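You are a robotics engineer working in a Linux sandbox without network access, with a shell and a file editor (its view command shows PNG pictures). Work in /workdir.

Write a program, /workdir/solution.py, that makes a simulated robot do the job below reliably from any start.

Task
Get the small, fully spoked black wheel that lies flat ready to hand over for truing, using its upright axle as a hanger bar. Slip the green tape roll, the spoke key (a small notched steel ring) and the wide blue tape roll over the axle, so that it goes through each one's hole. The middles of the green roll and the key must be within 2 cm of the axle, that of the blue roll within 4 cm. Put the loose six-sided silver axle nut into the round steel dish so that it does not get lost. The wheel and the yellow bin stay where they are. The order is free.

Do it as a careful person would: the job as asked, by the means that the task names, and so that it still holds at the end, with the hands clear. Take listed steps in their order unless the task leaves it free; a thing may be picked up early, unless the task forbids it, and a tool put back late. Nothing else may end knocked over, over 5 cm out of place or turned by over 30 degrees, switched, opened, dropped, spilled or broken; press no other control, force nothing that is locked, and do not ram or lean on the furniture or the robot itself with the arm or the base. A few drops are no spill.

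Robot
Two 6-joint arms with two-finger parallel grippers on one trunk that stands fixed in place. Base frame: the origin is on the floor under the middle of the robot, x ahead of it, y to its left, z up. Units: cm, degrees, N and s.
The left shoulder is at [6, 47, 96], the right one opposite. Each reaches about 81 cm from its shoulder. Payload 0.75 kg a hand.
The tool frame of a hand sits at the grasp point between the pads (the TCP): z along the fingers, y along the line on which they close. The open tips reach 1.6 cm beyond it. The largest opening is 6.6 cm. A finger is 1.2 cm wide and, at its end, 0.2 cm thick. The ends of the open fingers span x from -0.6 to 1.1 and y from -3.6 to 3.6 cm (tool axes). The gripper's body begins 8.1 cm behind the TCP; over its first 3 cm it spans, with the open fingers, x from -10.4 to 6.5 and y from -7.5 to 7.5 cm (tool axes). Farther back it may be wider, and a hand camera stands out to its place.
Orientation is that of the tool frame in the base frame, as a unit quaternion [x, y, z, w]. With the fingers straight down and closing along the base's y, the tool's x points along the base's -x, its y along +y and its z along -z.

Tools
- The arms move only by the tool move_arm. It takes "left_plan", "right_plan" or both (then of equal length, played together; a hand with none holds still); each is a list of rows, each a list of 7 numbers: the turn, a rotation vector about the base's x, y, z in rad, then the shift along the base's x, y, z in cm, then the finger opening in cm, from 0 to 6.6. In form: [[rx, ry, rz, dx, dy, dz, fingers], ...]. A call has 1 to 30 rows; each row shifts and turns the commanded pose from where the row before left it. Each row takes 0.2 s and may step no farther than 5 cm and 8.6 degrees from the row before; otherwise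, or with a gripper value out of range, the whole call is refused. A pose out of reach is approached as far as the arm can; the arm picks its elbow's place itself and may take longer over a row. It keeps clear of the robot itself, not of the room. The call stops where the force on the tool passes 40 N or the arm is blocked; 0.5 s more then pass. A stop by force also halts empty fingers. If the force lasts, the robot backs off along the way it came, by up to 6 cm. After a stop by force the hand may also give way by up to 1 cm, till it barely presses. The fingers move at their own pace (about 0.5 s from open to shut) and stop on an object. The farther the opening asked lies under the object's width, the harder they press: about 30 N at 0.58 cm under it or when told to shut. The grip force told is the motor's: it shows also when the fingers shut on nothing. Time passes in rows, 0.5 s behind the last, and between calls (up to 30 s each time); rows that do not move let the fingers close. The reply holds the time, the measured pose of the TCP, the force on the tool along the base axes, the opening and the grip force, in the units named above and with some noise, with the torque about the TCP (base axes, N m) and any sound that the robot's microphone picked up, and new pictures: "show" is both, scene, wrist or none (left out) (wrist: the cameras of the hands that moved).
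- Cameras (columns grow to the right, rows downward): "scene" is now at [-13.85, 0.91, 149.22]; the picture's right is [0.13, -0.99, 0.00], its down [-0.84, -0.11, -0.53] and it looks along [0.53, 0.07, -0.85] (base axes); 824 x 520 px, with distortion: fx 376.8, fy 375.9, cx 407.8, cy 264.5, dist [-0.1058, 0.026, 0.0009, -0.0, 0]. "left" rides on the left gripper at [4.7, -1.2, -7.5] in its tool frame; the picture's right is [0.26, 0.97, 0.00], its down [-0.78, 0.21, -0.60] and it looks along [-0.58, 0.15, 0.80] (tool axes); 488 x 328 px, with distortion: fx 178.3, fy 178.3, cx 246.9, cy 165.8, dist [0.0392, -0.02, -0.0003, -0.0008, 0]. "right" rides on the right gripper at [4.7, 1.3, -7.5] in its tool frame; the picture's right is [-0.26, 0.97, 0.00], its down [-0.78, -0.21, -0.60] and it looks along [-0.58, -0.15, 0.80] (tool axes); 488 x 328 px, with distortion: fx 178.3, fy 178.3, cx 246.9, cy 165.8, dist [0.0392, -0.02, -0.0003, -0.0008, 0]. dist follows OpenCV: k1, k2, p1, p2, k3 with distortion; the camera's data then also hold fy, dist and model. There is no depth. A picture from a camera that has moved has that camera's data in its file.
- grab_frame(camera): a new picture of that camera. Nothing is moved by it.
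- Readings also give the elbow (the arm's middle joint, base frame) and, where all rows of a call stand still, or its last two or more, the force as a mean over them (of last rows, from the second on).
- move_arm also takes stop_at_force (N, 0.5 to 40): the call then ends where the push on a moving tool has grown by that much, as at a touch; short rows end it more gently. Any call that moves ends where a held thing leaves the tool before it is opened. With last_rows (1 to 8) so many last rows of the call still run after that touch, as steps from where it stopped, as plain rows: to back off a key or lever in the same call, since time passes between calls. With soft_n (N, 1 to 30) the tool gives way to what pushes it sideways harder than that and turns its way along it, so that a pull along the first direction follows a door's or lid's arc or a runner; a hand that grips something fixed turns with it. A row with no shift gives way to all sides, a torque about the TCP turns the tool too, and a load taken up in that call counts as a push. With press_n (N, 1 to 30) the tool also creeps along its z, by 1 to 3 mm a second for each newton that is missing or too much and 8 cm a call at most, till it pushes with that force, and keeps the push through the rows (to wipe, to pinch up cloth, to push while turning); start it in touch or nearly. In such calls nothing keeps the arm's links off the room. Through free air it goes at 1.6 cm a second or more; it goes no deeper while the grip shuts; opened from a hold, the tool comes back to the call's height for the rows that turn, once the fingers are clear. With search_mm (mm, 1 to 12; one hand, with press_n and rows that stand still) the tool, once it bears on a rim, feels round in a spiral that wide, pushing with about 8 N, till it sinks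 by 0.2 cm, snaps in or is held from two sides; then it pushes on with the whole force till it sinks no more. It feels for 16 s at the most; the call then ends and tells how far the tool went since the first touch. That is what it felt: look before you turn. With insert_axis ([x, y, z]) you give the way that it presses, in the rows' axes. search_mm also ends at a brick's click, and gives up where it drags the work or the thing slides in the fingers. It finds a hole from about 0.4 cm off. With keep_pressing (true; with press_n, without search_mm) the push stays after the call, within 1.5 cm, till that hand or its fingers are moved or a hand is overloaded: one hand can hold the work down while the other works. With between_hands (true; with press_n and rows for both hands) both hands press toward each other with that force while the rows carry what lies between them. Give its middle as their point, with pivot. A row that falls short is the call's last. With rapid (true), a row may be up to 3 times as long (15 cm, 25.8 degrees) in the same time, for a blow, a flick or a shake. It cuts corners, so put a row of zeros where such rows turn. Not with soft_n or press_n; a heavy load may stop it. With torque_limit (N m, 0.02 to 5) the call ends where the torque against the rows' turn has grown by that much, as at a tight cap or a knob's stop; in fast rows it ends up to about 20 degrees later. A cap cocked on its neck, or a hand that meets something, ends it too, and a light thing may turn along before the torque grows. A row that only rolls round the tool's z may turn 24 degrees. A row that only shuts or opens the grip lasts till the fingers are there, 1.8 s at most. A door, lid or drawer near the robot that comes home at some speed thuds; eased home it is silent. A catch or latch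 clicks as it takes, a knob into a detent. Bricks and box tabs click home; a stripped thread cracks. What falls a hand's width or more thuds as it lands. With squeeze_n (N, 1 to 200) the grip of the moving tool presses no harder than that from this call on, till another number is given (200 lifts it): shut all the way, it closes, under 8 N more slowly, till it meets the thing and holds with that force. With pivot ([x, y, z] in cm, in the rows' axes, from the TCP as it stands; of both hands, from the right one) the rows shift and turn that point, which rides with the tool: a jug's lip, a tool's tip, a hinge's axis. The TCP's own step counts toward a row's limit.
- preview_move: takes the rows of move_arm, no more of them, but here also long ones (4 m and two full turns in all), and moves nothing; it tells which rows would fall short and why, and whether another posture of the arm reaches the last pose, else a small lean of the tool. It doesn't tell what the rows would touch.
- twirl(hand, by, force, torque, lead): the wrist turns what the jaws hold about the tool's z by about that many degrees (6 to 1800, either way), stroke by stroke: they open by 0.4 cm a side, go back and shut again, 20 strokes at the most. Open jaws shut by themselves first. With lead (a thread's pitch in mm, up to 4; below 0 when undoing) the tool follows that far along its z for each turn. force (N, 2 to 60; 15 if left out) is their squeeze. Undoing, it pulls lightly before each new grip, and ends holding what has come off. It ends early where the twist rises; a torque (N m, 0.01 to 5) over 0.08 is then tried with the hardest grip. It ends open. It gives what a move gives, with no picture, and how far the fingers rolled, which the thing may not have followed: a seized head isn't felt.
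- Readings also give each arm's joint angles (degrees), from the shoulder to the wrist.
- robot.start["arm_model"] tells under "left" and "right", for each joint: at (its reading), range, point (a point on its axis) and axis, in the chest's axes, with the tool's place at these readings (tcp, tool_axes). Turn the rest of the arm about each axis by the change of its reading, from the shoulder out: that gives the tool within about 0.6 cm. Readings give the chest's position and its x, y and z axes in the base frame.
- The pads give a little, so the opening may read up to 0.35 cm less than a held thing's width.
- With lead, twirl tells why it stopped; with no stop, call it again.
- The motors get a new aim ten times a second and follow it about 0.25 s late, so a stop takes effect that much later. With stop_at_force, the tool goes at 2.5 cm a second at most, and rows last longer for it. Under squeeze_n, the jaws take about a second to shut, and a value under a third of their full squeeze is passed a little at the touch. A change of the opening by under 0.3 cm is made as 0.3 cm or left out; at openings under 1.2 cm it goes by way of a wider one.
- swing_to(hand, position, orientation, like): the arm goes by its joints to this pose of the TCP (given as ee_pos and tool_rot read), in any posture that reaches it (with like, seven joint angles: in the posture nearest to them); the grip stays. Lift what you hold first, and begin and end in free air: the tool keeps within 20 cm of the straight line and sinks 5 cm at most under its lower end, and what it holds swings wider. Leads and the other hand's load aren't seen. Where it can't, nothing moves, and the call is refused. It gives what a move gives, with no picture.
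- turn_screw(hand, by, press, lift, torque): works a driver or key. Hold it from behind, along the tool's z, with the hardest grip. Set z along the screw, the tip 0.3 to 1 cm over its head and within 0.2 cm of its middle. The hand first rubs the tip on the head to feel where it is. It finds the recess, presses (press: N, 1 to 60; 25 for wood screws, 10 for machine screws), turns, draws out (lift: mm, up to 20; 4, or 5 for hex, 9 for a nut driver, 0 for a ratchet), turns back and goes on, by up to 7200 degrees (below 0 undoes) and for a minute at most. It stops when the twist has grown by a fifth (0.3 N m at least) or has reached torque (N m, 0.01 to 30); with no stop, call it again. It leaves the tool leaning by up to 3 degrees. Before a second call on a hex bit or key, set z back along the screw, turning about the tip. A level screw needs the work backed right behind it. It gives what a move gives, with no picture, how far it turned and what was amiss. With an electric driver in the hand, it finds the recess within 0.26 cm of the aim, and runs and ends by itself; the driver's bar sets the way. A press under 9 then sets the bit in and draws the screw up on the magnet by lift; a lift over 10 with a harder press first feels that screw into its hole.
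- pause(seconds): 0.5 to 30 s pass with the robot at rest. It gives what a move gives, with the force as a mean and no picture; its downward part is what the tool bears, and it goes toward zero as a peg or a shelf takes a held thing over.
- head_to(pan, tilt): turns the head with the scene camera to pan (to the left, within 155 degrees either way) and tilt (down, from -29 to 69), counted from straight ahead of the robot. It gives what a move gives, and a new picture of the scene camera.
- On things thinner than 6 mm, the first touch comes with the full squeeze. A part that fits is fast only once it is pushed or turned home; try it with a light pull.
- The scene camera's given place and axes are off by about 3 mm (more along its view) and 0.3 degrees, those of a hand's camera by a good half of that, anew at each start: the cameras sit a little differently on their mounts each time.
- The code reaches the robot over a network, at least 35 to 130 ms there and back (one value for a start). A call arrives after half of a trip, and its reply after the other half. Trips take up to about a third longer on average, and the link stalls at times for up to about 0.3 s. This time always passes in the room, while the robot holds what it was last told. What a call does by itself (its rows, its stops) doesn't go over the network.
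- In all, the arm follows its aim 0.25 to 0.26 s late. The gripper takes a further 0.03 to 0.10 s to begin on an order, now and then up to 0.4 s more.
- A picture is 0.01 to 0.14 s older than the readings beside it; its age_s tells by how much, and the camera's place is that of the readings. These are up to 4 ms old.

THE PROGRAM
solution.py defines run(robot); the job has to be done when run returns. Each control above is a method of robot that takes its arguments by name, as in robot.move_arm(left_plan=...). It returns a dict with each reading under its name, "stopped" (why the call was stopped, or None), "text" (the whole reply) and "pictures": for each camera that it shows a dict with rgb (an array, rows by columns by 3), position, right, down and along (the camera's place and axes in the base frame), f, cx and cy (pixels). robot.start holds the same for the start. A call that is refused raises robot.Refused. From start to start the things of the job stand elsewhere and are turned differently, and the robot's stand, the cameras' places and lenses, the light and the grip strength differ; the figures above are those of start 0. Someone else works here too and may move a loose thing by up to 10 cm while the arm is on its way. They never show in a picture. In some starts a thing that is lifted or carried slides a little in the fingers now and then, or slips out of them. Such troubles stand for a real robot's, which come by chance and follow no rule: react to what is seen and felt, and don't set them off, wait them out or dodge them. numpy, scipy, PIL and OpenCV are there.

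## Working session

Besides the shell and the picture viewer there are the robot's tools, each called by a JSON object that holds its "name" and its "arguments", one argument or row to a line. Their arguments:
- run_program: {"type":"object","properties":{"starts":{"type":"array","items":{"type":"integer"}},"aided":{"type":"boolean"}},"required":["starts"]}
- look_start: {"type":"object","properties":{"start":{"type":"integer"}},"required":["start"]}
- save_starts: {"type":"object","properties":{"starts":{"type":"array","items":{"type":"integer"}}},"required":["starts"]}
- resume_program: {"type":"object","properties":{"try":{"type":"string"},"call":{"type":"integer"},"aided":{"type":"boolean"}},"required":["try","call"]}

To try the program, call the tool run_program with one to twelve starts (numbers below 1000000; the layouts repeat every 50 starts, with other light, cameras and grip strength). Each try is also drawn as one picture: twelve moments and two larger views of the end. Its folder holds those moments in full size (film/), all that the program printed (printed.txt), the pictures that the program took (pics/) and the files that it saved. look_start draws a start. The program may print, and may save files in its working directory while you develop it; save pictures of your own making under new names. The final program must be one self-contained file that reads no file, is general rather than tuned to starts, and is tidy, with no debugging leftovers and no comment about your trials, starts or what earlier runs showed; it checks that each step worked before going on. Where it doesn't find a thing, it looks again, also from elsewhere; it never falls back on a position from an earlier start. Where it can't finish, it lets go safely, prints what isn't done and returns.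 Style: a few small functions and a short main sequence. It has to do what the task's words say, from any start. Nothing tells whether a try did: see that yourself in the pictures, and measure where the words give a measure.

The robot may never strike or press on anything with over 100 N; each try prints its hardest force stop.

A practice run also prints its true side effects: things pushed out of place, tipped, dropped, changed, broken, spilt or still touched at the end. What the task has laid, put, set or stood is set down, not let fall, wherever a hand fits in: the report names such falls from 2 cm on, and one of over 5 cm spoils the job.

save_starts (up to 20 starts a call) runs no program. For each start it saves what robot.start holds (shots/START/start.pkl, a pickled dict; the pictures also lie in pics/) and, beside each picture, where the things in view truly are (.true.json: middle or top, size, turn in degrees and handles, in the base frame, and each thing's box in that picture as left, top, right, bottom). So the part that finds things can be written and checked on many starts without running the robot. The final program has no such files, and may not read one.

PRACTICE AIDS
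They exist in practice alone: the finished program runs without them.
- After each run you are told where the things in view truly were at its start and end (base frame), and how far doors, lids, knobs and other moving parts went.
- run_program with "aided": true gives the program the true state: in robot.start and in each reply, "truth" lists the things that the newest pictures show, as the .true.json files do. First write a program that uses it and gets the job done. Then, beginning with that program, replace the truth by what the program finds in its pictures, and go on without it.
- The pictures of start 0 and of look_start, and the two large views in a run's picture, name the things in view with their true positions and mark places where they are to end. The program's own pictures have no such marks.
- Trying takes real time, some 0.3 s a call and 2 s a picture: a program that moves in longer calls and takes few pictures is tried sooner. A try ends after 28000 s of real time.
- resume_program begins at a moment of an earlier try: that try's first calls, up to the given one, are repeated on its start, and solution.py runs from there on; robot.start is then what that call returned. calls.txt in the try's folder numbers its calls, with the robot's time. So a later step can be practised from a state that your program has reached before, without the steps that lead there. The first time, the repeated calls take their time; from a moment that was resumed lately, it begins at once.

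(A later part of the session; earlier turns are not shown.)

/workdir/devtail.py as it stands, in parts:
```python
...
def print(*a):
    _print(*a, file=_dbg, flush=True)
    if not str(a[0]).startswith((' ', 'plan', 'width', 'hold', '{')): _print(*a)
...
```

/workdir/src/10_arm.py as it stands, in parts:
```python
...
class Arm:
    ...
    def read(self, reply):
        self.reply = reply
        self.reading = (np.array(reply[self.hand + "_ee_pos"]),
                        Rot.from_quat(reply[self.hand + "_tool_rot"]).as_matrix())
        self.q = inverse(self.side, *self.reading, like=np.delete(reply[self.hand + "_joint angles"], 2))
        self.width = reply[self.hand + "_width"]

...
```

{"name": "run_program", "arguments": {
  "starts": [1,4],
  "aided": true
}}

```text
start 1: the program ran to its end; ended at 137 s after 92 calls; force stops 0; side effects: none; picture: runs/010_start1/film.png
truly, at the start (base frame, cm): front axle nut middle [45.8, 26.8, 78.4], turned 92.0 degrees; steel parts dish middle [37.2, 46.9, 80.1], turned 76.0 degrees; insulating tape middle [48.3, -41.8, 78.9], turned -12.0 degrees; small laced wheel middle [45.0, -5.0, 92.8], turned -90.0 degrees; spoke key middle [47.3, -26.8, 78.4], turned -75.0 degrees; masking tape middle [45.0, -52.3, 79.2], turned -90.0 degrees; parts bin middle [45.0, -5.0, 84.2], turned -90.0 degrees
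truly, at the end (base frame, cm): front axle nut middle [45.8, 26.8, 78.4], turned 92.0 degrees; steel parts dish middle [37.2, 46.9, 80.1], turned 76.0 degrees; insulating tape middle [45.2, -4.8, 97.7], turned -1.0 degrees; small laced wheel middle [45.0, -5.0, 92.8], turned -90.0 degrees; spoke key middle [45.2, -4.6, 99.1], turned -91.0 degrees; masking tape middle [45.0, -52.3, 79.2], turned -90.0 degrees; parts bin middle [45.0, -5.0, 84.3], turned -90.0 degrees

start 4: the program ran to its end; ended at 126 s after 78 calls; force stops 0; side effects: none; picture: runs/010_start4/film.png
truly, at the start (base frame, cm): front axle nut middle [53.8, 20.1, 78.4], turned 125.0 degrees; steel parts dish middle [48.6, 48.3, 80.1], turned 100.0 degrees; insulating tape middle [40.9, -25.0, 78.9], turned 11.0 degrees; small laced wheel middle [50.0, -5.0, 92.8], turned -90.0 degrees; spoke key middle [56.1, -25.9, 78.4], turned -132.0 degrees; masking tape middle [53.8, -38.3, 79.2], turned 171.0 degrees; parts bin middle [50.0, -5.0, 84.2], turned -90.0 degrees
truly, at the end (base frame, cm): front axle nut middle [53.8, 20.1, 78.4], turned 125.0 degrees; steel parts dish middle [48.6, 48.3, 80.1], turned 100.0 degrees; insulating tape middle [50.1, -5.0, 99.4], turned 26.0 degrees; small laced wheel middle [50.0, -5.0, 92.8], turned -90.0 degrees; spoke key middle [50.2, -5.0, 98.0], turned -152.0 degrees; masking tape middle [53.8, -38.3, 79.2], turned 171.0 degrees; parts bin middle [50.0, -5.0, 84.3], turned -90.0 degrees
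```

```bash
cd /workdir && for s in 1 4; do python3 - <<E
import re
t=open('runs/010_start$s/dbg.txt').read().split('\n'); on=0
for l in t:
    if l.startswith('plan'): on=0
    if l.startswith(' z'): on=1; print(l,end='')
    if on and 'look' in l: print(' F',l.split(' F ')[1].split()[0],end='')
    if on and 'held est' in l: print(l.strip()[8:],end='')
    if on and 'true' in l: print(re.sub(r", 'blue.*",'',l.strip()[5:]))
E
done
```

```text
 z 98.3 F 8 [-0.04  0.08 99.41]W [45. -5.] {'green': ([0.3, 0.1, 99.1], 0), 'key': ([2.3, -21.8, 78.4], 0)
 z 97.8 F 7 [-0.17 -0.08 98.51]W [45. -5.] {'green': ([0.1, -0.1, 98.2], 1), 'key': ([2.3, -21.8, 78.4], 0)
 z 97.4 F 8 [-0.15 -0.03 98.46]W [45. -5.] {'green': ([0.2, -0.1, 98.1], 1), 'key': ([2.3, -21.8, 78.4], 0)
 z 97.0 F 16 [ 0.02  0.12 98.41]W [45. -5.] {'green': ([0.3, 0.1, 98.1], 1), 'key': ([2.3, -21.8, 78.4], 0)
 z 96.6 F 10 [ 0.12  0.16 98.4 ]W [45. -5.] {'green': ([0.5, 0.1, 98.1], 0), 'key': ([2.3, -21.8, 78.4], 0)
 z 96.2 F 21 [ 0.18  0.16 98.38]W [45. -5.] {'green': ([0.5, 0.1, 98.1], 0), 'key': ([2.3, -21.8, 78.4], 0)
 F 6W [45. -5.] {'green': ([0.7, 0.2, 97.8], 22), 'key': ([2.3, -21.8, 78.4], 0)
 F 26W [45. -5.] {'green': ([0.7, 0.2, 97.8], 21), 'key': ([2.3, -21.8, 78.4], 0)
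 z 99.2 F 14 [ 0.04  0.1  99.63]W [45. -5.] {'green': ([0.4, 0.2, 98.1], 1), 'key': ([0.3, 0.1, 99.5], 1)
 z 98.8 F 13 [-0.05  0.06 99.65]W [45. -5.] {'green': ([0.4, 0.2, 98.1], 1), 'key': ([0.3, 0.1, 99.5], 1)
 z 98.4 F 15 [ 0.04  0.12 99.63]W [45. -5.] {'green': ([0.4, 0.2, 98.1], 1), 'key': ([0.3, 0.1, 99.5], 1)
 F 18W [45. -5.] {'green': ([0.2, 0.2, 97.7], 17), 'key': ([0.3, 0.4, 99.1], 17)
 F 8W [45. -5.] {'green': ([0.2, 0.2, 97.7], 15), 'key': ([0.2, 0.4, 99.1], 15)
 z 98.6 F 25 [-0.03 -0.   99.1 ]W [50. -5.] {'green': ([-9.1, -20.0, 78.9], 0), 'key': ([0.1, -0.1, 99.2], 0)
 z 98.2 F 5 [-0.04  0.04 98.51]W [50. -5.] {'green': ([-9.1, -20.0, 78.9], 0), 'key': ([0.1, -0.1, 98.6], 0)
 z 97.8 F 8 [-0.04 -0.05 98.04]W [50. -5.] {'green': ([-9.1, -20.0, 78.9], 0), 'key': ([0.1, -0.2, 98.1], 0)
 z 97.4 F 10 [ 0.02  0.04 97.89]W [50. -5.] {'green': ([-9.1, -20.0, 78.9], 0), 'key': ([0.1, -0.1, 98.0], 0)
 z 97.0 F 18 [ 0.11  0.13 97.89]W [50. -5.] {'green': ([-9.1, -20.0, 78.9], 0), 'key': ([0.2, 0.0, 98.0], 0)
 F 9W [50. -5.] {'green': ([-9.1, -20.0, 78.9], 0), 'key': ([0.2, 0.0, 98.0], 0)
 F 17W [50. -5.] {'green': ([-9.1, -20.0, 78.9], 0), 'key': ([0.2, 0.0, 98.0], 0)
 z 99.2 F 6 [-0.05  0.08 99.92]W [50. -5.] {'green': ([0.2, 0.1, 99.9], 0), 'key': ([0.2, 0.0, 98.0], 0)
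 z 98.8 F 21 [-0.16 -0.01 99.75]W [50. -5.] {'green': ([0.0, 0.0, 99.7], 1), 'key': ([0.2, 0.0, 98.0], 0)
 z 98.4 F 8 [-0.01  0.07 99.44]W [50. -5.] {'green': ([0.1, 0.0, 99.4], 0), 'key': ([0.2, 0.0, 98.0], 0)
 F 6W [50. -5.] {'green': ([0.1, 0.0, 99.4], 0), 'key': ([0.2, 0.0, 98.0], 0)
 F 8W [50. -5.] {'green': ([0.1, 0.0, 99.4], 0), 'key': ([0.2, 0.0, 98.0], 0)
```

```bash
cd /workdir && cat build.sh && wc -l src/*.py && cat src/10_arm.py src/20_view.py
```

```text
#!/bin/sh
cd /workdir; cat src/*.py > solution.py; [ "$1" = final ] || cat devtail.py >> solution.py; python3 -c "exec(open('solution.py').read())" && wc -l solution.py
  167 src/10_arm.py
  202 src/20_view.py
  107 src/30_find.py
  100 src/40_hand.py
  107 src/50_room.py
  175 src/60_job.py
  858 total
from collections import namedtuple
from functools import partial
from itertools import product

import cv2
import numpy as np
from scipy.optimize import least_squares
from scipy.signal import fftconvolve
from scipy.spatial.transform import Rotation as Rot

LEDGE, WHEEL_Z, AXLE_TOP, HIGH, RIM = 78.0, 92.8, 99.9, 104.5, 20.95
FAST, SLOW = 3.0, 0.7
TIP = np.array([0.0, 0.0, 1.58])
OPEN = 6.6
UP = np.array([0.0, 0.0, 1.0])
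SIDE = {"right": 1, "left": -1}
JOINT_LOW = np.array([-175, -104, 2, -175, -105, -175.0])
JOINT_HIGH = np.array([175, 70, 178, 175, 126, 175.0])
RIM_BAND = 19.8
TOOL_FRAME = np.zeros(3), np.eye(3)
# The finger on the tool's +y side when shut: its corners, and three edges of its tip as the hand camera sees it.
FINGER_CORNERS = np.array([[-0.1, 0, 1.6], [1.0, 0, 1.6], [-0.1, 0.3, 1.6], [1.0, 0.3, 1.6],
                           [-2.7, 0.7, -5.3], [2.0, 0.7, -5.0], [-2.7, 2.7, -5.3], [2.2, 2.7, -4.6],
                           [-2.0, 0.7, -7.0], [2.0, 0.7, -7.0], [-2.0, 3.1, -7.0], [2.0, 3.1, -7.0]])
FINGER_EDGES = np.array([[[0.1, 0, 1.564], [0.75, 0, 1.56]], [[-0.85, 0.172, -0.2], [-0.323, 0.026, 1.25]],
                         [[0.753, 0.409, 1.4], [1.081, 0.976, -0.1]]])
UPPER_ARM, ARM_KINK, FOREARM, HAND = 30.59, 11.23, 30.0, 20.0


class Trouble(Exception):
    """A step did not work and has to be begun again."""


def turn(axis, degrees):
    c, s = np.cos(np.radians(degrees)), np.sin(np.radians(degrees))
    i, j = (axis + 1) % 3, (axis + 2) % 3
    m = np.eye(3)
    m[i, i], m[i, j], m[j, i], m[j, j] = c, -s, s, c
    return m


def slanted(heading, slant):
    """Tool axes for fingers that point along a heading, slanted from straight down, camera on top."""
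    return turn(2, heading) @ turn(1, 180 - slant) @ turn(2, 180)


def level(heading):
    return turn(2, heading)[:, 0]


def shoulder(side):
    return np.array([6.0, -47.0 * side, 96.0])


def forward(side, q):
    """TCP and tool axes for six joint angles."""
    waist = turn(2, side * q[0])
    fore = waist @ turn(1, q[1] + q[2] - 90)
    axes = fore @ turn(0, side * q[3]) @ turn(1, q[4]) @ turn(0, side * q[5]) @ turn(1, 90)
    elbow = shoulder(side) + UPPER_ARM * (waist @ turn(1, q[1] + ARM_KINK))[:, 2]
    return elbow + FOREARM * fore[:, 0] + HAND * axes[:, 2], axes


def inverse(side, tcp, axes, like=None):
    """Joint angles for a pose (elbow up, wrist bent down or nearest to `like`), or None out of reach."""
    wrist = tcp - HAND * axes[:, 2] - shoulder(side)
    span = np.linalg.norm(wrist)
    if not 5 < span < UPPER_ARM + FOREARM - 0.1:
        return None
    waist = np.degrees(np.arctan2(wrist[1], wrist[0]))
    rise = np.degrees(np.arcsin(wrist[2] / span))
    above, below = (np.degrees(np.arccos((a * a + span * span - b * b) / (2 * a * span)))
                    for a, b in ((UPPER_ARM, FOREARM), (FOREARM, UPPER_ARM)))
    lift = 90 - rise - above - ARM_KINK
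    m = (turn(2, waist) @ turn(1, below - rise)).T @ axes @ turn(1, -90)
    a, b, c = np.degrees([np.arctan2(m[1, 0], -m[2, 0]), np.arccos(np.clip(m[0, 0], -1, 1)),
                          np.arctan2(m[0, 1], m[0, 2])])
    ways = [np.array([side * waist, lift, 90 - lift - rise + below, side * (a + flip), bend, side * (c + flip)])
            for flip, bend in ((0, b), (180, -b))]
    ways = [(q + 180) % 360 - 180 for q in ways]
    return ways[0] if like is None else min(ways, key=lambda q: np.abs(q - like).sum())


def between(a, b, share):
    spin = Rot.from_matrix(b[1] @ a[1].T).as_rotvec()
    return a[0] + share * (b[0] - a[0]), Rot.from_rotvec(share * spin).as_matrix() @ a[1]


def steps(a, b, cm, degrees):
    """Poses along the straight way from pose a to pose b."""
    angle = np.degrees(Rot.from_matrix(b[1] @ a[1].T).magnitude())
    n = int(max(1, np.ceil(np.linalg.norm(b[0] - a[0]) / cm), np.ceil(angle / degrees)))
    return [between(a, b, (i + 1) / n) for i in range(n)]


class Arm:
    """One arm. Its poses are true ones: the joint readings plus the errors that the pictures show."""

    def __init__(self, robot, hand):
        self.robot, self.hand, self.side = robot, hand, SIDE[hand]
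        self.error = np.zeros(6)
        self.lag = np.zeros((2, 6))
        self.way = np.ones(6)
        self.opening = OPEN
        self.read(robot.start)
        self.command = self.reading

    def read(self, reply):
        self.reply = reply
        self.reading = (np.array(reply[self.hand + "_ee_pos"]),
                        Rot.from_quat(reply[self.hand + "_tool_rot"]).as_matrix())
        self.q = inverse(self.side, *self.reading, like=np.delete(reply[self.hand + "_joint angles"], 2))
        self.width = reply[self.hand + "_width"]

    def pose(self):
        return forward(self.side, self.q + self.error[:6])

    def trail(self, q, way):
        """How far each joint stays behind its command while it turns this way."""
        tcp, axes = forward(self.side, q)
        reach = np.linalg.norm((tcp - 0.7 * HAND * axes[:, 2] - shoulder(self.side))[:2])
        rising = np.array([-0.12, 0.2, -0.05, -0.35, -0.25, -0.15]) + self.lag[0]
        falling = np.array([0.13, 0.35 + 0.043 * reach, 0.75, -0.05, 0.12, 0.12]) + self.lag[1]
        return np.where(way > 0, rising, falling)

    def play(self, commands, rest, **options):
        rows, last = [], self.command
        for command in commands:
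            for pose in steps(last, command, 4.9, 8.4):
                rows.append([*Rot.from_matrix(pose[1] @ last[1].T).as_rotvec(), *(pose[0] - last[0]), self.opening])
                last = pose
        rows = np.array(rows + [[0, 0, 0, 0, 0, 0, self.opening]] * rest, float).tolist()
        self.command = last
        for i in range(0, len(rows), 30):
            self.read(self.robot.move_arm(**{self.hand + "_plan": rows[i:i + 30]}, **options))
            if self.reply["stopped"]:
                self.command = self.reading
                raise Trouble(f"{self.hand} arm stopped: {self.reply['stopped']}")

    def follow(self, goal, pace, rest=1):
        """Go to a pose in a straight line at `pace` cm a row, commanding each joint ahead by its friction."""
        q, commands = self.q, []
        for pose in steps(self.pose(), goal, pace, 2 * pace):
            wanted = inverse(self.side, *pose, like=q + self.error[:6])
            if wanted is None:
                raise Trouble(f"the {self.hand} arm cannot reach {pose[0].round()}")
            step = wanted - self.error[:6] - q
            q, self.way = q + step, np.where(np.abs(step) > 0.03, np.sign(step), self.way)
            commands.append(forward(self.side, q - self.trail(q, self.way)))
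        self.play(commands, rest)
        self.lag[(self.way < 0).astype(int), range(6)] += np.clip(self.q - q, -0.5, 0.5) * [.2, .4, .2, .15, .15, .15]

    def settle(self, goal, within, pace=0.5):
        for _ in range(4):
            if np.abs(self.pose()[0] - goal[0]).max() > within:
                self.follow(goal, pace)

    def grip(self, opening):
        self.opening = opening
        self.play([], 4)

    def swing(self, tcp, axes):
        q = inverse(self.side, tcp, axes) - self.error[:6]
        self.command = forward(self.side, q)
        self.read(self.robot.swing_to(hand=self.hand, position=self.command[0].tolist(),
                                      orientation=Rot.from_matrix(self.command[1]).as_quat().tolist(),
                                      like=np.insert(q, 2, 0).tolist()))


# ---------------------------------------------------------------- pictures

class View:
    """A picture together with its camera's place."""

    def __init__(self, picture):
        self.rgb = np.asarray(picture["rgb"], np.float32)
        self.position = np.array(picture["position"], float)
        self.axes = np.array([picture["right"], picture["down"], picture["along"]], float)
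        self.lens = np.array([[picture["f"], 0, picture["cx"]],
                              [0, picture.get("fy", picture["f"]), picture["cy"]], [0, 0, 1.0]])
        self.dist = np.array(picture.get("dist", np.zeros(5)), float)
        self.free = np.ones(self.rgb.shape[:2], np.float32)

    def ride_on(self, reading):
        """Tie a hand camera to its tool frame."""
        self.mount = reading[1].T @ (self.position - reading[0]), self.axes @ reading[1]

    def put(self, pose, shift):
        """Place a hand camera for this pose of its tool and this shift on its mount."""
        self.position, self.axes = pose[0] + pose[1] @ (self.mount[0] + shift), self.mount[1] @ pose[1].T
        return self

    def hide(self, corners):
        hidden = cv2.fillConvexPoly(0 * self.free, cv2.convexHull(self.pixels(corners, np.inf).astype(np.int32)), 1)
        self.free *= 1 - cv2.dilate(hidden, disc(2))

    def pixels(self, points, field=3.0):
        c = (points - self.position) @ self.axes.T
        x, y = (c[..., i] / np.maximum(c[..., 2], 1e-3) for i in (0, 1))
        rr = np.minimum(x * x + y * y, 3.0)
        k1, k2, p1, p2, k3 = self.dist
        bend = 1 + rr * (k1 + rr * (k2 + rr * k3))
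        bent = np.stack([x * bend + 2 * p1 * x * y + p2 * (rr + 2 * x * x),
                         y * bend + 2 * p2 * x * y + p1 * (rr + 2 * y * y)], -1)
        return np.where(rr[..., None] < field, bent * np.diag(self.lens)[:2] + self.lens[:2, 2], -50.0)

    def on_plane(self, pixels, z):
        rays = cv2.undistortPoints(np.reshape(pixels, (-1, 1, 2)).astype(float), self.lens, self.dist)[:, 0]
        rays = np.c_[rays, np.ones(len(rays))] @ self.axes
        return self.position + rays * (z - self.position[2]) / rays[:, 2:]

    def sample(self, points):
        """Colours at a two-dimensional array of points, and whether they are in sight."""
        at = self.pixels(points).astype(np.float32)
        return (cv2.remap(self.rgb, at, None, cv2.INTER_CUBIC, borderMode=cv2.BORDER_REPLICATE).clip(1, 255),
                cv2.remap(self.free, at, None, cv2.INTER_LINEAR) > 0.99)

    def off_axle(self, points, wheel):
        """How far from the axle the line of sight to each point passes the wheel's plane."""
        share = (WHEEL_Z - points[..., 2:]) / (self.position[2] - points[..., 2:])
        passing = np.linalg.norm((points + share * (self.position - points) - wheel)[..., :2], axis=-1)
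        return np.where(self.position[2] > WHEEL_Z - 2, passing, 99.0)


def grid(middle, half_x, half_y, cell):
    x, y = np.meshgrid(np.arange(-round(half_x / cell), round(half_x / cell) + 1) * cell,
                       np.arange(-round(half_y / cell), round(half_y / cell) + 1) * cell, indexing="ij")
    return np.stack([x, y, 0 * x], -1) + middle


def blur(image, sigma, weight=None):
    if weight is None:
        return cv2.GaussianBlur(image.astype(np.float32), (0, 0), sigma)
    return blur(image * weight, sigma) / (blur(weight, sigma) + 1e-4)


def shade(rgb):
    return np.log(rgb.mean(-1) + 8)


def tint(rgb):
    """Red, green and blue against their mean, free of brightness."""
    logs = np.log(rgb + 12)
    return logs - logs.mean(-1, keepdims=True)


def disc(radius):
    return cv2.getStructuringElement(cv2.MORPH_ELLIPSE, (2 * radius + 1, 2 * radius + 1))


def summit(three):
    """Where the top lies between three samples, counted from the middle one."""
    a, b, c = three
    return np.clip(0.5 * (a - c) / np.minimum(a - 2 * b + c, -1e-6), -0.5, 0.5)


def refine(misfit, start, guess, spread):
    """Weigh measurements against a guess with the covariance `spread`. Outliers count little."""
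    root = np.linalg.inv(np.linalg.cholesky(spread))
    fit = least_squares(lambda x: np.r_[np.arcsinh(misfit(x + guess)), root @ x], start - guess, method="lm",
                        max_nfev=40 * len(guess))
    return guess + fit.x, np.linalg.inv(fit.jac.T @ fit.jac)


def fit_outline(image, free, outline, guess, spread, slacks, noise=0.5):
    """Fit parameters so that `outline`, short strokes in pixels, runs where the image rises to their left.

    Gives the parameters, their covariance and the number of strokes that lie on such an edge."""
    x, fitted, hits = guess, spread, 0
    for slack in slacks:
        ends = outline(x)
        at, across = ends.mean(1), (ends[:, 1] - ends[:, 0])[:, ::-1] * [1, -1]
        across /= np.linalg.norm(across, axis=1, keepdims=True) + 1e-9
        offsets = np.arange(-slack, slack + 0.1, 0.25)
        lines = (at[:, None] + offsets[:, None] * across[:, None]).astype(np.float32)
        behind, ahead = (cv2.remap(image, lines + np.float32(d * across[:, None]), None, cv2.INTER_CUBIC)
                         for d in (-0.8, 0.8))
        rise = (ahead - behind) * (cv2.remap(cv2.erode(free, disc(1), borderValue=0), lines, None, cv2.INTER_LINEAR) > 0.99)
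        best = rise[:, 1:-1].argmax(1) + 1
        three = rise[np.arange(len(at)), best + np.array([[-1], [0], [1]])]
        good = (three[1] > 0.08) & (three[1] >= three.max(0)) & (three.min(0) > 0)
        if good.sum() < 10:
            return guess, spread, 0
        found = (at * across).sum(1) + offsets[best] + 0.25 * summit(three)

        def misfit(x):
            return ((outline(x).mean(1) * across).sum(1) - found)[good] / noise
        x, fitted = refine(misfit, x, guess, spread)
        hits = int((np.abs(misfit(x)) < 1.5).sum())
    return x, fitted, hits


def circle(radius, strokes):
    """Strokes round a level circle; seen from above, the inside is to their left."""
    angles = np.linspace(0, 2 * np.pi, strokes, endpoint=False)[:, None] + [-0.01, 0.01]
    return radius * np.stack([np.cos(angles), np.sin(angles), 0 * angles], -1)


def tilted(points, normal):
    """Level points, leant so that they lie across this normal."""
    axis = np.cross(UP, normal)
    return points @ Rot.from_rotvec(axis / np.sinc(np.arccos(np.clip(normal[2], -1, 1)) / np.pi)).as_matrix().T


class Ledge:
    """The speckle of the concrete as the head camera sees it: a map that hand pictures are matched to."""

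    CELL = 0.15

    def __init__(self, view, wheel):
        points = grid([wheel[0], wheel[1], LEDGE], 24, 90, self.CELL)
        rgb, seen = view.sample(points)
        seen &= view.off_axle(points, wheel) > RIM + 2.5
        middle = slice(len(points) // 2 - 40, len(points) // 2 + 40)
        colour = np.median(rgb[middle][seen[middle]], 0)
        alike = (np.abs(tint(rgb) - tint(colour)).max(-1) < 0.06) & (shade(rgb) > shade(colour) - 0.35)
        rows = np.flatnonzero((alike & seen).sum(1) > 0.45 * seen.sum(1))
        rows = max(np.split(rows, np.flatnonzero(np.diff(rows) > 3) + 1), key=len)
        self.front, self.back = points[rows[[0, -1]], 0, 0]
        self.eye, self.wheel, self.points = view.position, wheel, points
        self.inside = (points[..., 0] > self.front + 0.5) & (points[..., 0] < self.back - 0.5)
        self.speckle, self.known = self.speckle_of(view, points, self.inside)

    def corrected(self, points, error):
        """Where points of the map truly lie, if the head camera is shifted and turned by `error`."""
        eye = self.eye + error[:3]
        rays = (points - self.eye) @ Rot.from_rotvec(error[3:], degrees=True).as_matrix().T
        return eye + rays * (points[..., 2:] - eye[2]) / rays[..., 2:]

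    def speckle_of(self, view, points, inside):
        rgb, seen = view.sample(points)
        seen &= inside & (view.off_axle(points, self.wheel) > RIM + 2.5)
        if seen.sum() < 500:
            return np.zeros((2,) + seen.shape, np.float32)
        light, colours = shade(rgb), tint(blur(rgb, 1.5))
        seen &= np.abs(colours - np.median(colours[seen], 0)).max(-1) < 0.07
        filled = cv2.morphologyEx(blur(light, 1), cv2.MORPH_CLOSE, disc(3))
        steep = cv2.morphologyEx(filled, cv2.MORPH_GRADIENT, disc(2)) > 0.16
        seen &= ~steep & (np.abs(filled - np.median(filled[seen] if seen.any() else 0)) < 0.5)
        known = cv2.morphologyEx(cv2.erode(seen.astype(np.float32), disc(2)), cv2.MORPH_OPEN, disc(5))
        return np.clip(blur(light, 1.2, known) - blur(light, 5, known), -0.12, 0.04) * known, known

    def matches(self, view, error, slack):
        """Pixels of a hand picture and the points of the map that they show, if up to `slack` cm off."""
        half, reach = 20, int(slack / self.CELL)
        near = np.flatnonzero(np.abs(self.points[0, :, 1] - view.position[1]) < 36)
        part = np.s_[:, near[0]:near[-1] + 1]
        points = self.points[part]
        speckle, known = self.speckle_of(view, self.corrected(points, error), self.inside[part])
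        theirs, sure = (np.pad(a[part], reach) for a in (self.speckle, self.known))
        spots, scores, pairs = [], [], []
        for i, j in product(range(half, len(points) - half, half), range(half, len(near) - half, half)):
            own = np.s_[i - half:i + half + 1, j - half:j + half + 1]
            wide = np.s_[i - half:i + half + 1 + 2 * reach, j - half:j + half + 1 + 2 * reach]
            if known[own].mean() > 0.3:
                both, a, b, area = (cv2.matchTemplate(u[wide], v[own], cv2.TM_CCORR) for u, v in (
                    (theirs, speckle), (theirs ** 2, known), (sure, speckle ** 2), (sure, known)))
                spots.append(points[own][known[own] > 0].mean(0))
                scores.append(both / np.sqrt(np.abs(a * b) + 1e-4) * (area > 400))
        if spots:
            votes = blur(sum(cv2.dilate(s, disc(3)).clip(0) ** 4 for s in scores), 2)
            window = np.hypot(*(np.indices(votes.shape).T - np.unravel_index(votes.argmax(), votes.shape)).T) < 8
        for spot, score in zip(spots, scores):
            i, j = np.unravel_index((score * window).argmax(), score.shape)
            if score[i, j] > 0.45 and 0 < min(i, j) and max(i, j) < 2 * reach:
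                shift = np.array([i + summit(score[i - 1:i + 2, j]), j + summit(score[i, j - 1:j + 2])]) - reach
                pairs.append((spot, spot + np.r_[shift * self.CELL, 0]))
        pairs = np.reshape(pairs, (-1, 2, 3))
        return view.pixels(self.corrected(pairs[:, 0], error)), pairs[:, 1]
```

```bash
cd /workdir && cat src/30_find.py src/40_hand.py
```

```text
# ---------------------------------------------------------------- finding things

def round_about(image, cell, inner, outer, waves=0):
    """At each cell, the mean of the image over a ring round it, or the size of so many waves on that ring."""
    n = int(outer / cell) + 1
    x, y = np.mgrid[-n:n + 1, -n:n + 1] * cell
    r = np.hypot(x, y)
    weight = np.clip((r - inner) / cell + 0.5 + (inner == 0), 0, 1) * np.clip((outer - r) / cell + 0.5, 0, 1)
    if waves == 0:
        return fftconvolve(image, weight / weight.sum(), "same")
    return fftconvolve(image, weight / weight.sum() * np.exp(-1j * waves * np.arctan2(y, x)), "same")


def roundness(rgb, seen, cell, radius):
    """The share of a circle round each cell that runs along an edge."""
    light = blur(shade(rgb), 1.0)
    slope = cv2.Sobel(light, cv2.CV_32F, 0, 1) + 1j * cv2.Sobel(light, cv2.CV_32F, 1, 0)
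    ways = slope ** 2 / (np.abs(slope) ** 2 + 0.3 ** 2) * cv2.erode(seen, disc(2))
    return round_about(ways, cell, radius - cell, radius + cell, 2).real


def roll_score(rgb, seen, cell, thing, channel):
    """A ring of the tape's colour, with none of it in the hole."""
    colours = tint(rgb)
    colours -= np.median(colours[seen > 0], 0).clip(-0.15, 0.15)
    strength = colours[..., channel] - np.maximum(colours[..., 0], colours[..., 3 - channel])
    coloured = np.clip(strength / 0.08 - 1, 0, 1) * seen
    core = thing.hole + 0.35
    tape, hole, beyond = (round_about(coloured, cell, a, b) / np.maximum(round_about(seen, cell, a, b), 0.6)
                          for a, b in ((core, thing.radius), (0, core), (thing.radius, thing.radius + 1)))
    return tape - 1.5 * hole - 0.3 * beyond


def key_score(rgb, seen, cell, thing):
    """Eight dark notches, evenly spread."""
    light = shade(rgb)
    dark = cv2.morphologyEx(light, cv2.MORPH_BLACKHAT, disc(round(0.35 / cell))) * seen
    dark = np.sqrt(dark + 0.01) - 0.1
    waves = {n: np.abs(round_about(dark, cell, 1.4, 1.95, n)) for n in (0, 3, 5, 6, 8)}
    return 2 * (waves[8] - (waves[3] + waves[5] + waves[6]) / 3) / (waves[0] + 0.05)


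def nut_score(rgb, seen, cell, thing):
    """A small black hole with metal all round it."""
    light = shade(rgb)
    about = np.min([np.roll(light, np.round(0.52 / cell * level(a)[:2]).astype(int), (0, 1))
                    for a in range(0, 360, 30)], 0)
    return (about - round_about(light, cell, 0, 0.22)) * cv2.erode(seen, disc(round(0.6 / cell)), borderValue=0)


def dish_score(rgb, seen, cell, thing):
    return 2 * roundness(rgb, seen, cell, thing.radius - 0.15)


# `sure` is the least score of a find. A grip has the fingers' opening, how far their tips lie above the thing's
# underside, ahead of its middle and to its side, and how far they come from behind and from above.
Thing = namedtuple("Thing", "name radius hole height cell score sure grip")
Grip = namedtuple("Grip", "opening width above ahead aside back lift")
BLUE = Thing("blue tape roll", 5.6, 3.78, 2.5, 0.15, partial(roll_score, channel=2), 0.5,
             Grip(4.0, 1.8, 0.8, 0.6, 4.65, 0, 2.8))
GREEN = Thing("green tape roll", 3.1, 1.69, 1.9, 0.1, partial(roll_score, channel=1), 0.5,
              Grip(OPEN, 6.2, 0.6, 0.4, 0, 4, 0.2))
KEY = Thing("spoke key", 2.1, 1.05, 0.9, 0.08, key_score, 0.7, Grip(6.0, 4.1, 0.15, 0.4, 0, 0, 0.3))
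NUT = Thing("axle nut", 0.95, 0.35, 0.9, 0.07, nut_score, 0.55, Grip(3.4, 1.4, 0.15, 0.2, 0, 0, 0.3))
DISH = Thing("steel dish", 7.5, 6.0, 4.2, 0.15, dish_score, 0.65, None)


def spot(view, thing, middle, half_x, half_y):
    """The best place for the middle of the thing's top in a level field round `middle`, and its score."""
    rim = round((thing.radius + 1) / thing.cell)
    points = grid(middle, half_x + rim * thing.cell, half_y + rim * thing.cell, thing.cell)
    rgb, seen = view.sample(points)
    if seen.sum() < 50:
        return np.array(middle), 0.0
    score = thing.score(rgb, seen.astype(np.float32), thing.cell, thing)
    field = score[rim:-rim, rim:-rim]
    i, j = np.array(np.unravel_index(field.argmax(), field.shape)) + rim
    return points[i, j] + thing.cell * np.array([summit(score[i - 1:i + 2, j]), summit(score[i, j - 1:j + 2]), 0]), score[i, j]


def fit_core(view, thing, top, normal, doubt):
    """The middle of a roll's top and its normal, from the edge of its cardboard core, or None."""
    strokes = tilted(circle(thing.hole + 0.355, 60), normal)

    def outline(x):
        return view.pixels(x[:3] + strokes @ Rot.from_rotvec([*x[3:], 0]).as_matrix().T)
    x, _, hits = fit_outline(np.log(view.rgb[..., 0] + 12), view.free, outline, np.r_[top, 0, 0],
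                             np.diag(np.square(doubt)), (8, 4, 2, 2))
    return (x[:3], Rot.from_rotvec([*x[3:], 0]).apply(normal)) if hits > 24 else None


def find_wheel(view):
    """The middle of the rim that lies over the yellow bin, from the head camera, or None."""
    points = grid([45, 0, WHEEL_Z], 45, 55, 0.3)
    rgb, seen = view.sample(points)
    colours = tint(rgb)
    yellow = (colours[..., 1] - colours[..., 2] > 0.45) & (colours[..., 0] - colours[..., 1] < 0.3) & seen
    dark = cv2.morphologyEx(shade(rgb), cv2.MORPH_BLACKHAT, disc(8)).clip(0, 1) * seen
    score = round_about(dark, 0.3, RIM - 1.6, RIM) * round_about(yellow, 0.3, 0, 9).clip(0, 0.25)
    guess = points[np.unravel_index(score.argmax(), score.shape)]
    strokes = circle(RIM, 120)[:, ::-1]
    strokes[..., 2] = np.where((strokes @ ((view.position - guess) * [1, 1, 0]) > RIM ** 2), -1.5, 1.5)
    wheel, _, hits = fit_outline(shade(view.rgb), view.free, lambda x: view.pixels(x + strokes), guess,
                                 np.diag([1, 1, 1e-4]), (6, 3, 2), 0.8)
    return wheel if score.max() > 0.1 and hits > 45 else None


# ---------------------------------------------------------------- an arm that sees

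class Hand(Arm):
    """An arm with its camera. Each picture improves what is known of their errors.

    `error` holds those of the six joints, the head camera's shift and turn, and the wheel's x and y."""

    DOUBT = np.r_[[2.5] * 6, [0.35] * 3, [0.3] * 3, [0.15] * 2]
    DRIFT = np.r_[[0.04] * 6, [0.0] * 6, [0.05] * 2]

    def __init__(self, robot, hand, things):
        super().__init__(robot, hand)
        self.error, self.spread = np.zeros(14), np.diag(self.DOUBT ** 2)
        self.shift, self.shift_spread = np.zeros(3), np.eye(3) * 0.2 ** 2
        self.ledge, self.matched, self.sees_rim = None, 0, False
        self.places = dict.fromkeys(things)
        self.held, self.stations = None, 0

    def wheel(self, error=None):
        error = self.error if error is None else error
        return self.ledge.corrected(self.ledge.wheel, error[6:12]) + np.r_[error[12:], 0]

    def placed(self, view, error):
        return view.put(forward(self.side, self.q + error[:6]), self.shift)

    def look(self):
        """Take a picture, learn from it and note the loose things that it shows on the ledge."""
        self.play([], 1, show="wrist")
        view = self.study(self.reply["pictures"][self.hand])
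        front, back = self.ledge.front, self.ledge.back
        self.in_sight = set()
        for thing in self.places:
            middle = [(front + back) / 2, self.wheel()[1] - 43 * self.side, LEDGE + thing.height]
            top, score = spot(view, thing, middle, (back - front) / 2 + 1, 36)
            if score > thing.sure and not (self.held and self.held.thing == thing) and not (thing == DISH and self.sees_rim):
                core = thing in (BLUE, GREEN) and fit_core(view, thing, top, UP, [0.5, 0.5, 0.02, 0.002, 0.002])
                self.places[thing] = core[0] if core else top
                self.in_sight.add(thing)
        return view

    def study(self, picture):
        view = View(picture)
        view.ride_on(self.reading)
        if self.width > OPEN - 0.05:
            self.fit_fingers(view)
        view.put(TOOL_FRAME, self.shift)
        for side in (-1, 1):
            view.hide((FINGER_CORNERS + [0, self.width / 2, 0]) * [1, side, 1])
        free = view.free.copy()
        if self.held:
            ring = self.held.top + tilted(circle(self.held.thing.radius + 0.2, 16)[:, 0], self.held.normal)
            view.hide(np.r_[ring, ring - self.held.thing.height * self.held.normal])
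        self.spread = self.spread + np.diag(self.DRIFT ** 2)
        self.fit_ledge(view)
        self.sees_rim = self.fit_rim(view)
        view.free = free
        return self.placed(view, self.error)

    def fit_fingers(self, view):
        shares = (np.linspace(0, 1, 8)[:, None] + [-0.05, 0.05])[..., None]
        strokes = np.concatenate([a + shares * (b - a) for a, b in FINGER_EDGES]) + [0, self.width / 2, 0]
        strokes = np.concatenate([strokes, strokes[:, ::-1] * [1, -1, 1]])
        shift, spread, hits = fit_outline(view.rgb.mean(-1) / 100, view.free, lambda x: view.put(TOOL_FRAME, x).pixels(strokes),
                                          self.shift, self.shift_spread, (9, 3, 2))
        self.dbg = hits
        if hits > 36:
            self.shift, self.shift_spread = shift, spread + np.eye(3) * 0.03 ** 2

    def fit_ledge(self, view):
        error, spread = self.error, self.spread
        for slack in (2, 1) if self.matched > 2 else (5, 2, 1, 1):
            pixels, points = self.ledge.matches(self.placed(view, error), error[6:12], slack)
            self.dbg2 = (len(points), 0, 0)
            if len(points) < 5:
                return

            def misfit(e):
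                return (self.placed(view, e).on_plane(pixels, LEDGE) - self.ledge.corrected(points, e[6:12]))[:, :2]
            error, spread = refine(lambda e: misfit(e).ravel() / 0.08, error, self.error, self.spread)
        hits = (np.linalg.norm(misfit(error), axis=1) < 0.15).sum()
        self.dbg2 = (len(points), int(hits), np.median(np.linalg.norm(misfit(self.error), axis=1)).round(2).item(), np.median(np.linalg.norm(misfit(error), axis=1)).round(2).item())
        if hits >= (5 if self.matched > 2 else 10) and hits > 0.6 * len(points):
            self.error, self.spread, self.matched = error, spread, self.matched + 1

    def fit_rim(self, view):
        """From over the wheel, the rim's grey top shows against its black inside. Tells whether it was found."""
        eye = self.placed(view, self.error).position - self.wheel()
        self.dbg3 = None
        if np.linalg.norm(eye[:2]) > 15:
            return False
        strokes = circle(RIM_BAND, 160)[:, ::-1] + [0, 0, 1.5]
        error, spread, hits = fit_outline(shade(view.rgb), view.free, lambda e: self.placed(view, e).pixels(self.wheel(e) + strokes),
                                          self.error, self.spread, (10, 5, 2, 2), 0.7)
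        self.dbg3 = hits
        if hits < (15 if self.held else 30):
            return False
        self.error, self.spread = error, spread
        return True
```

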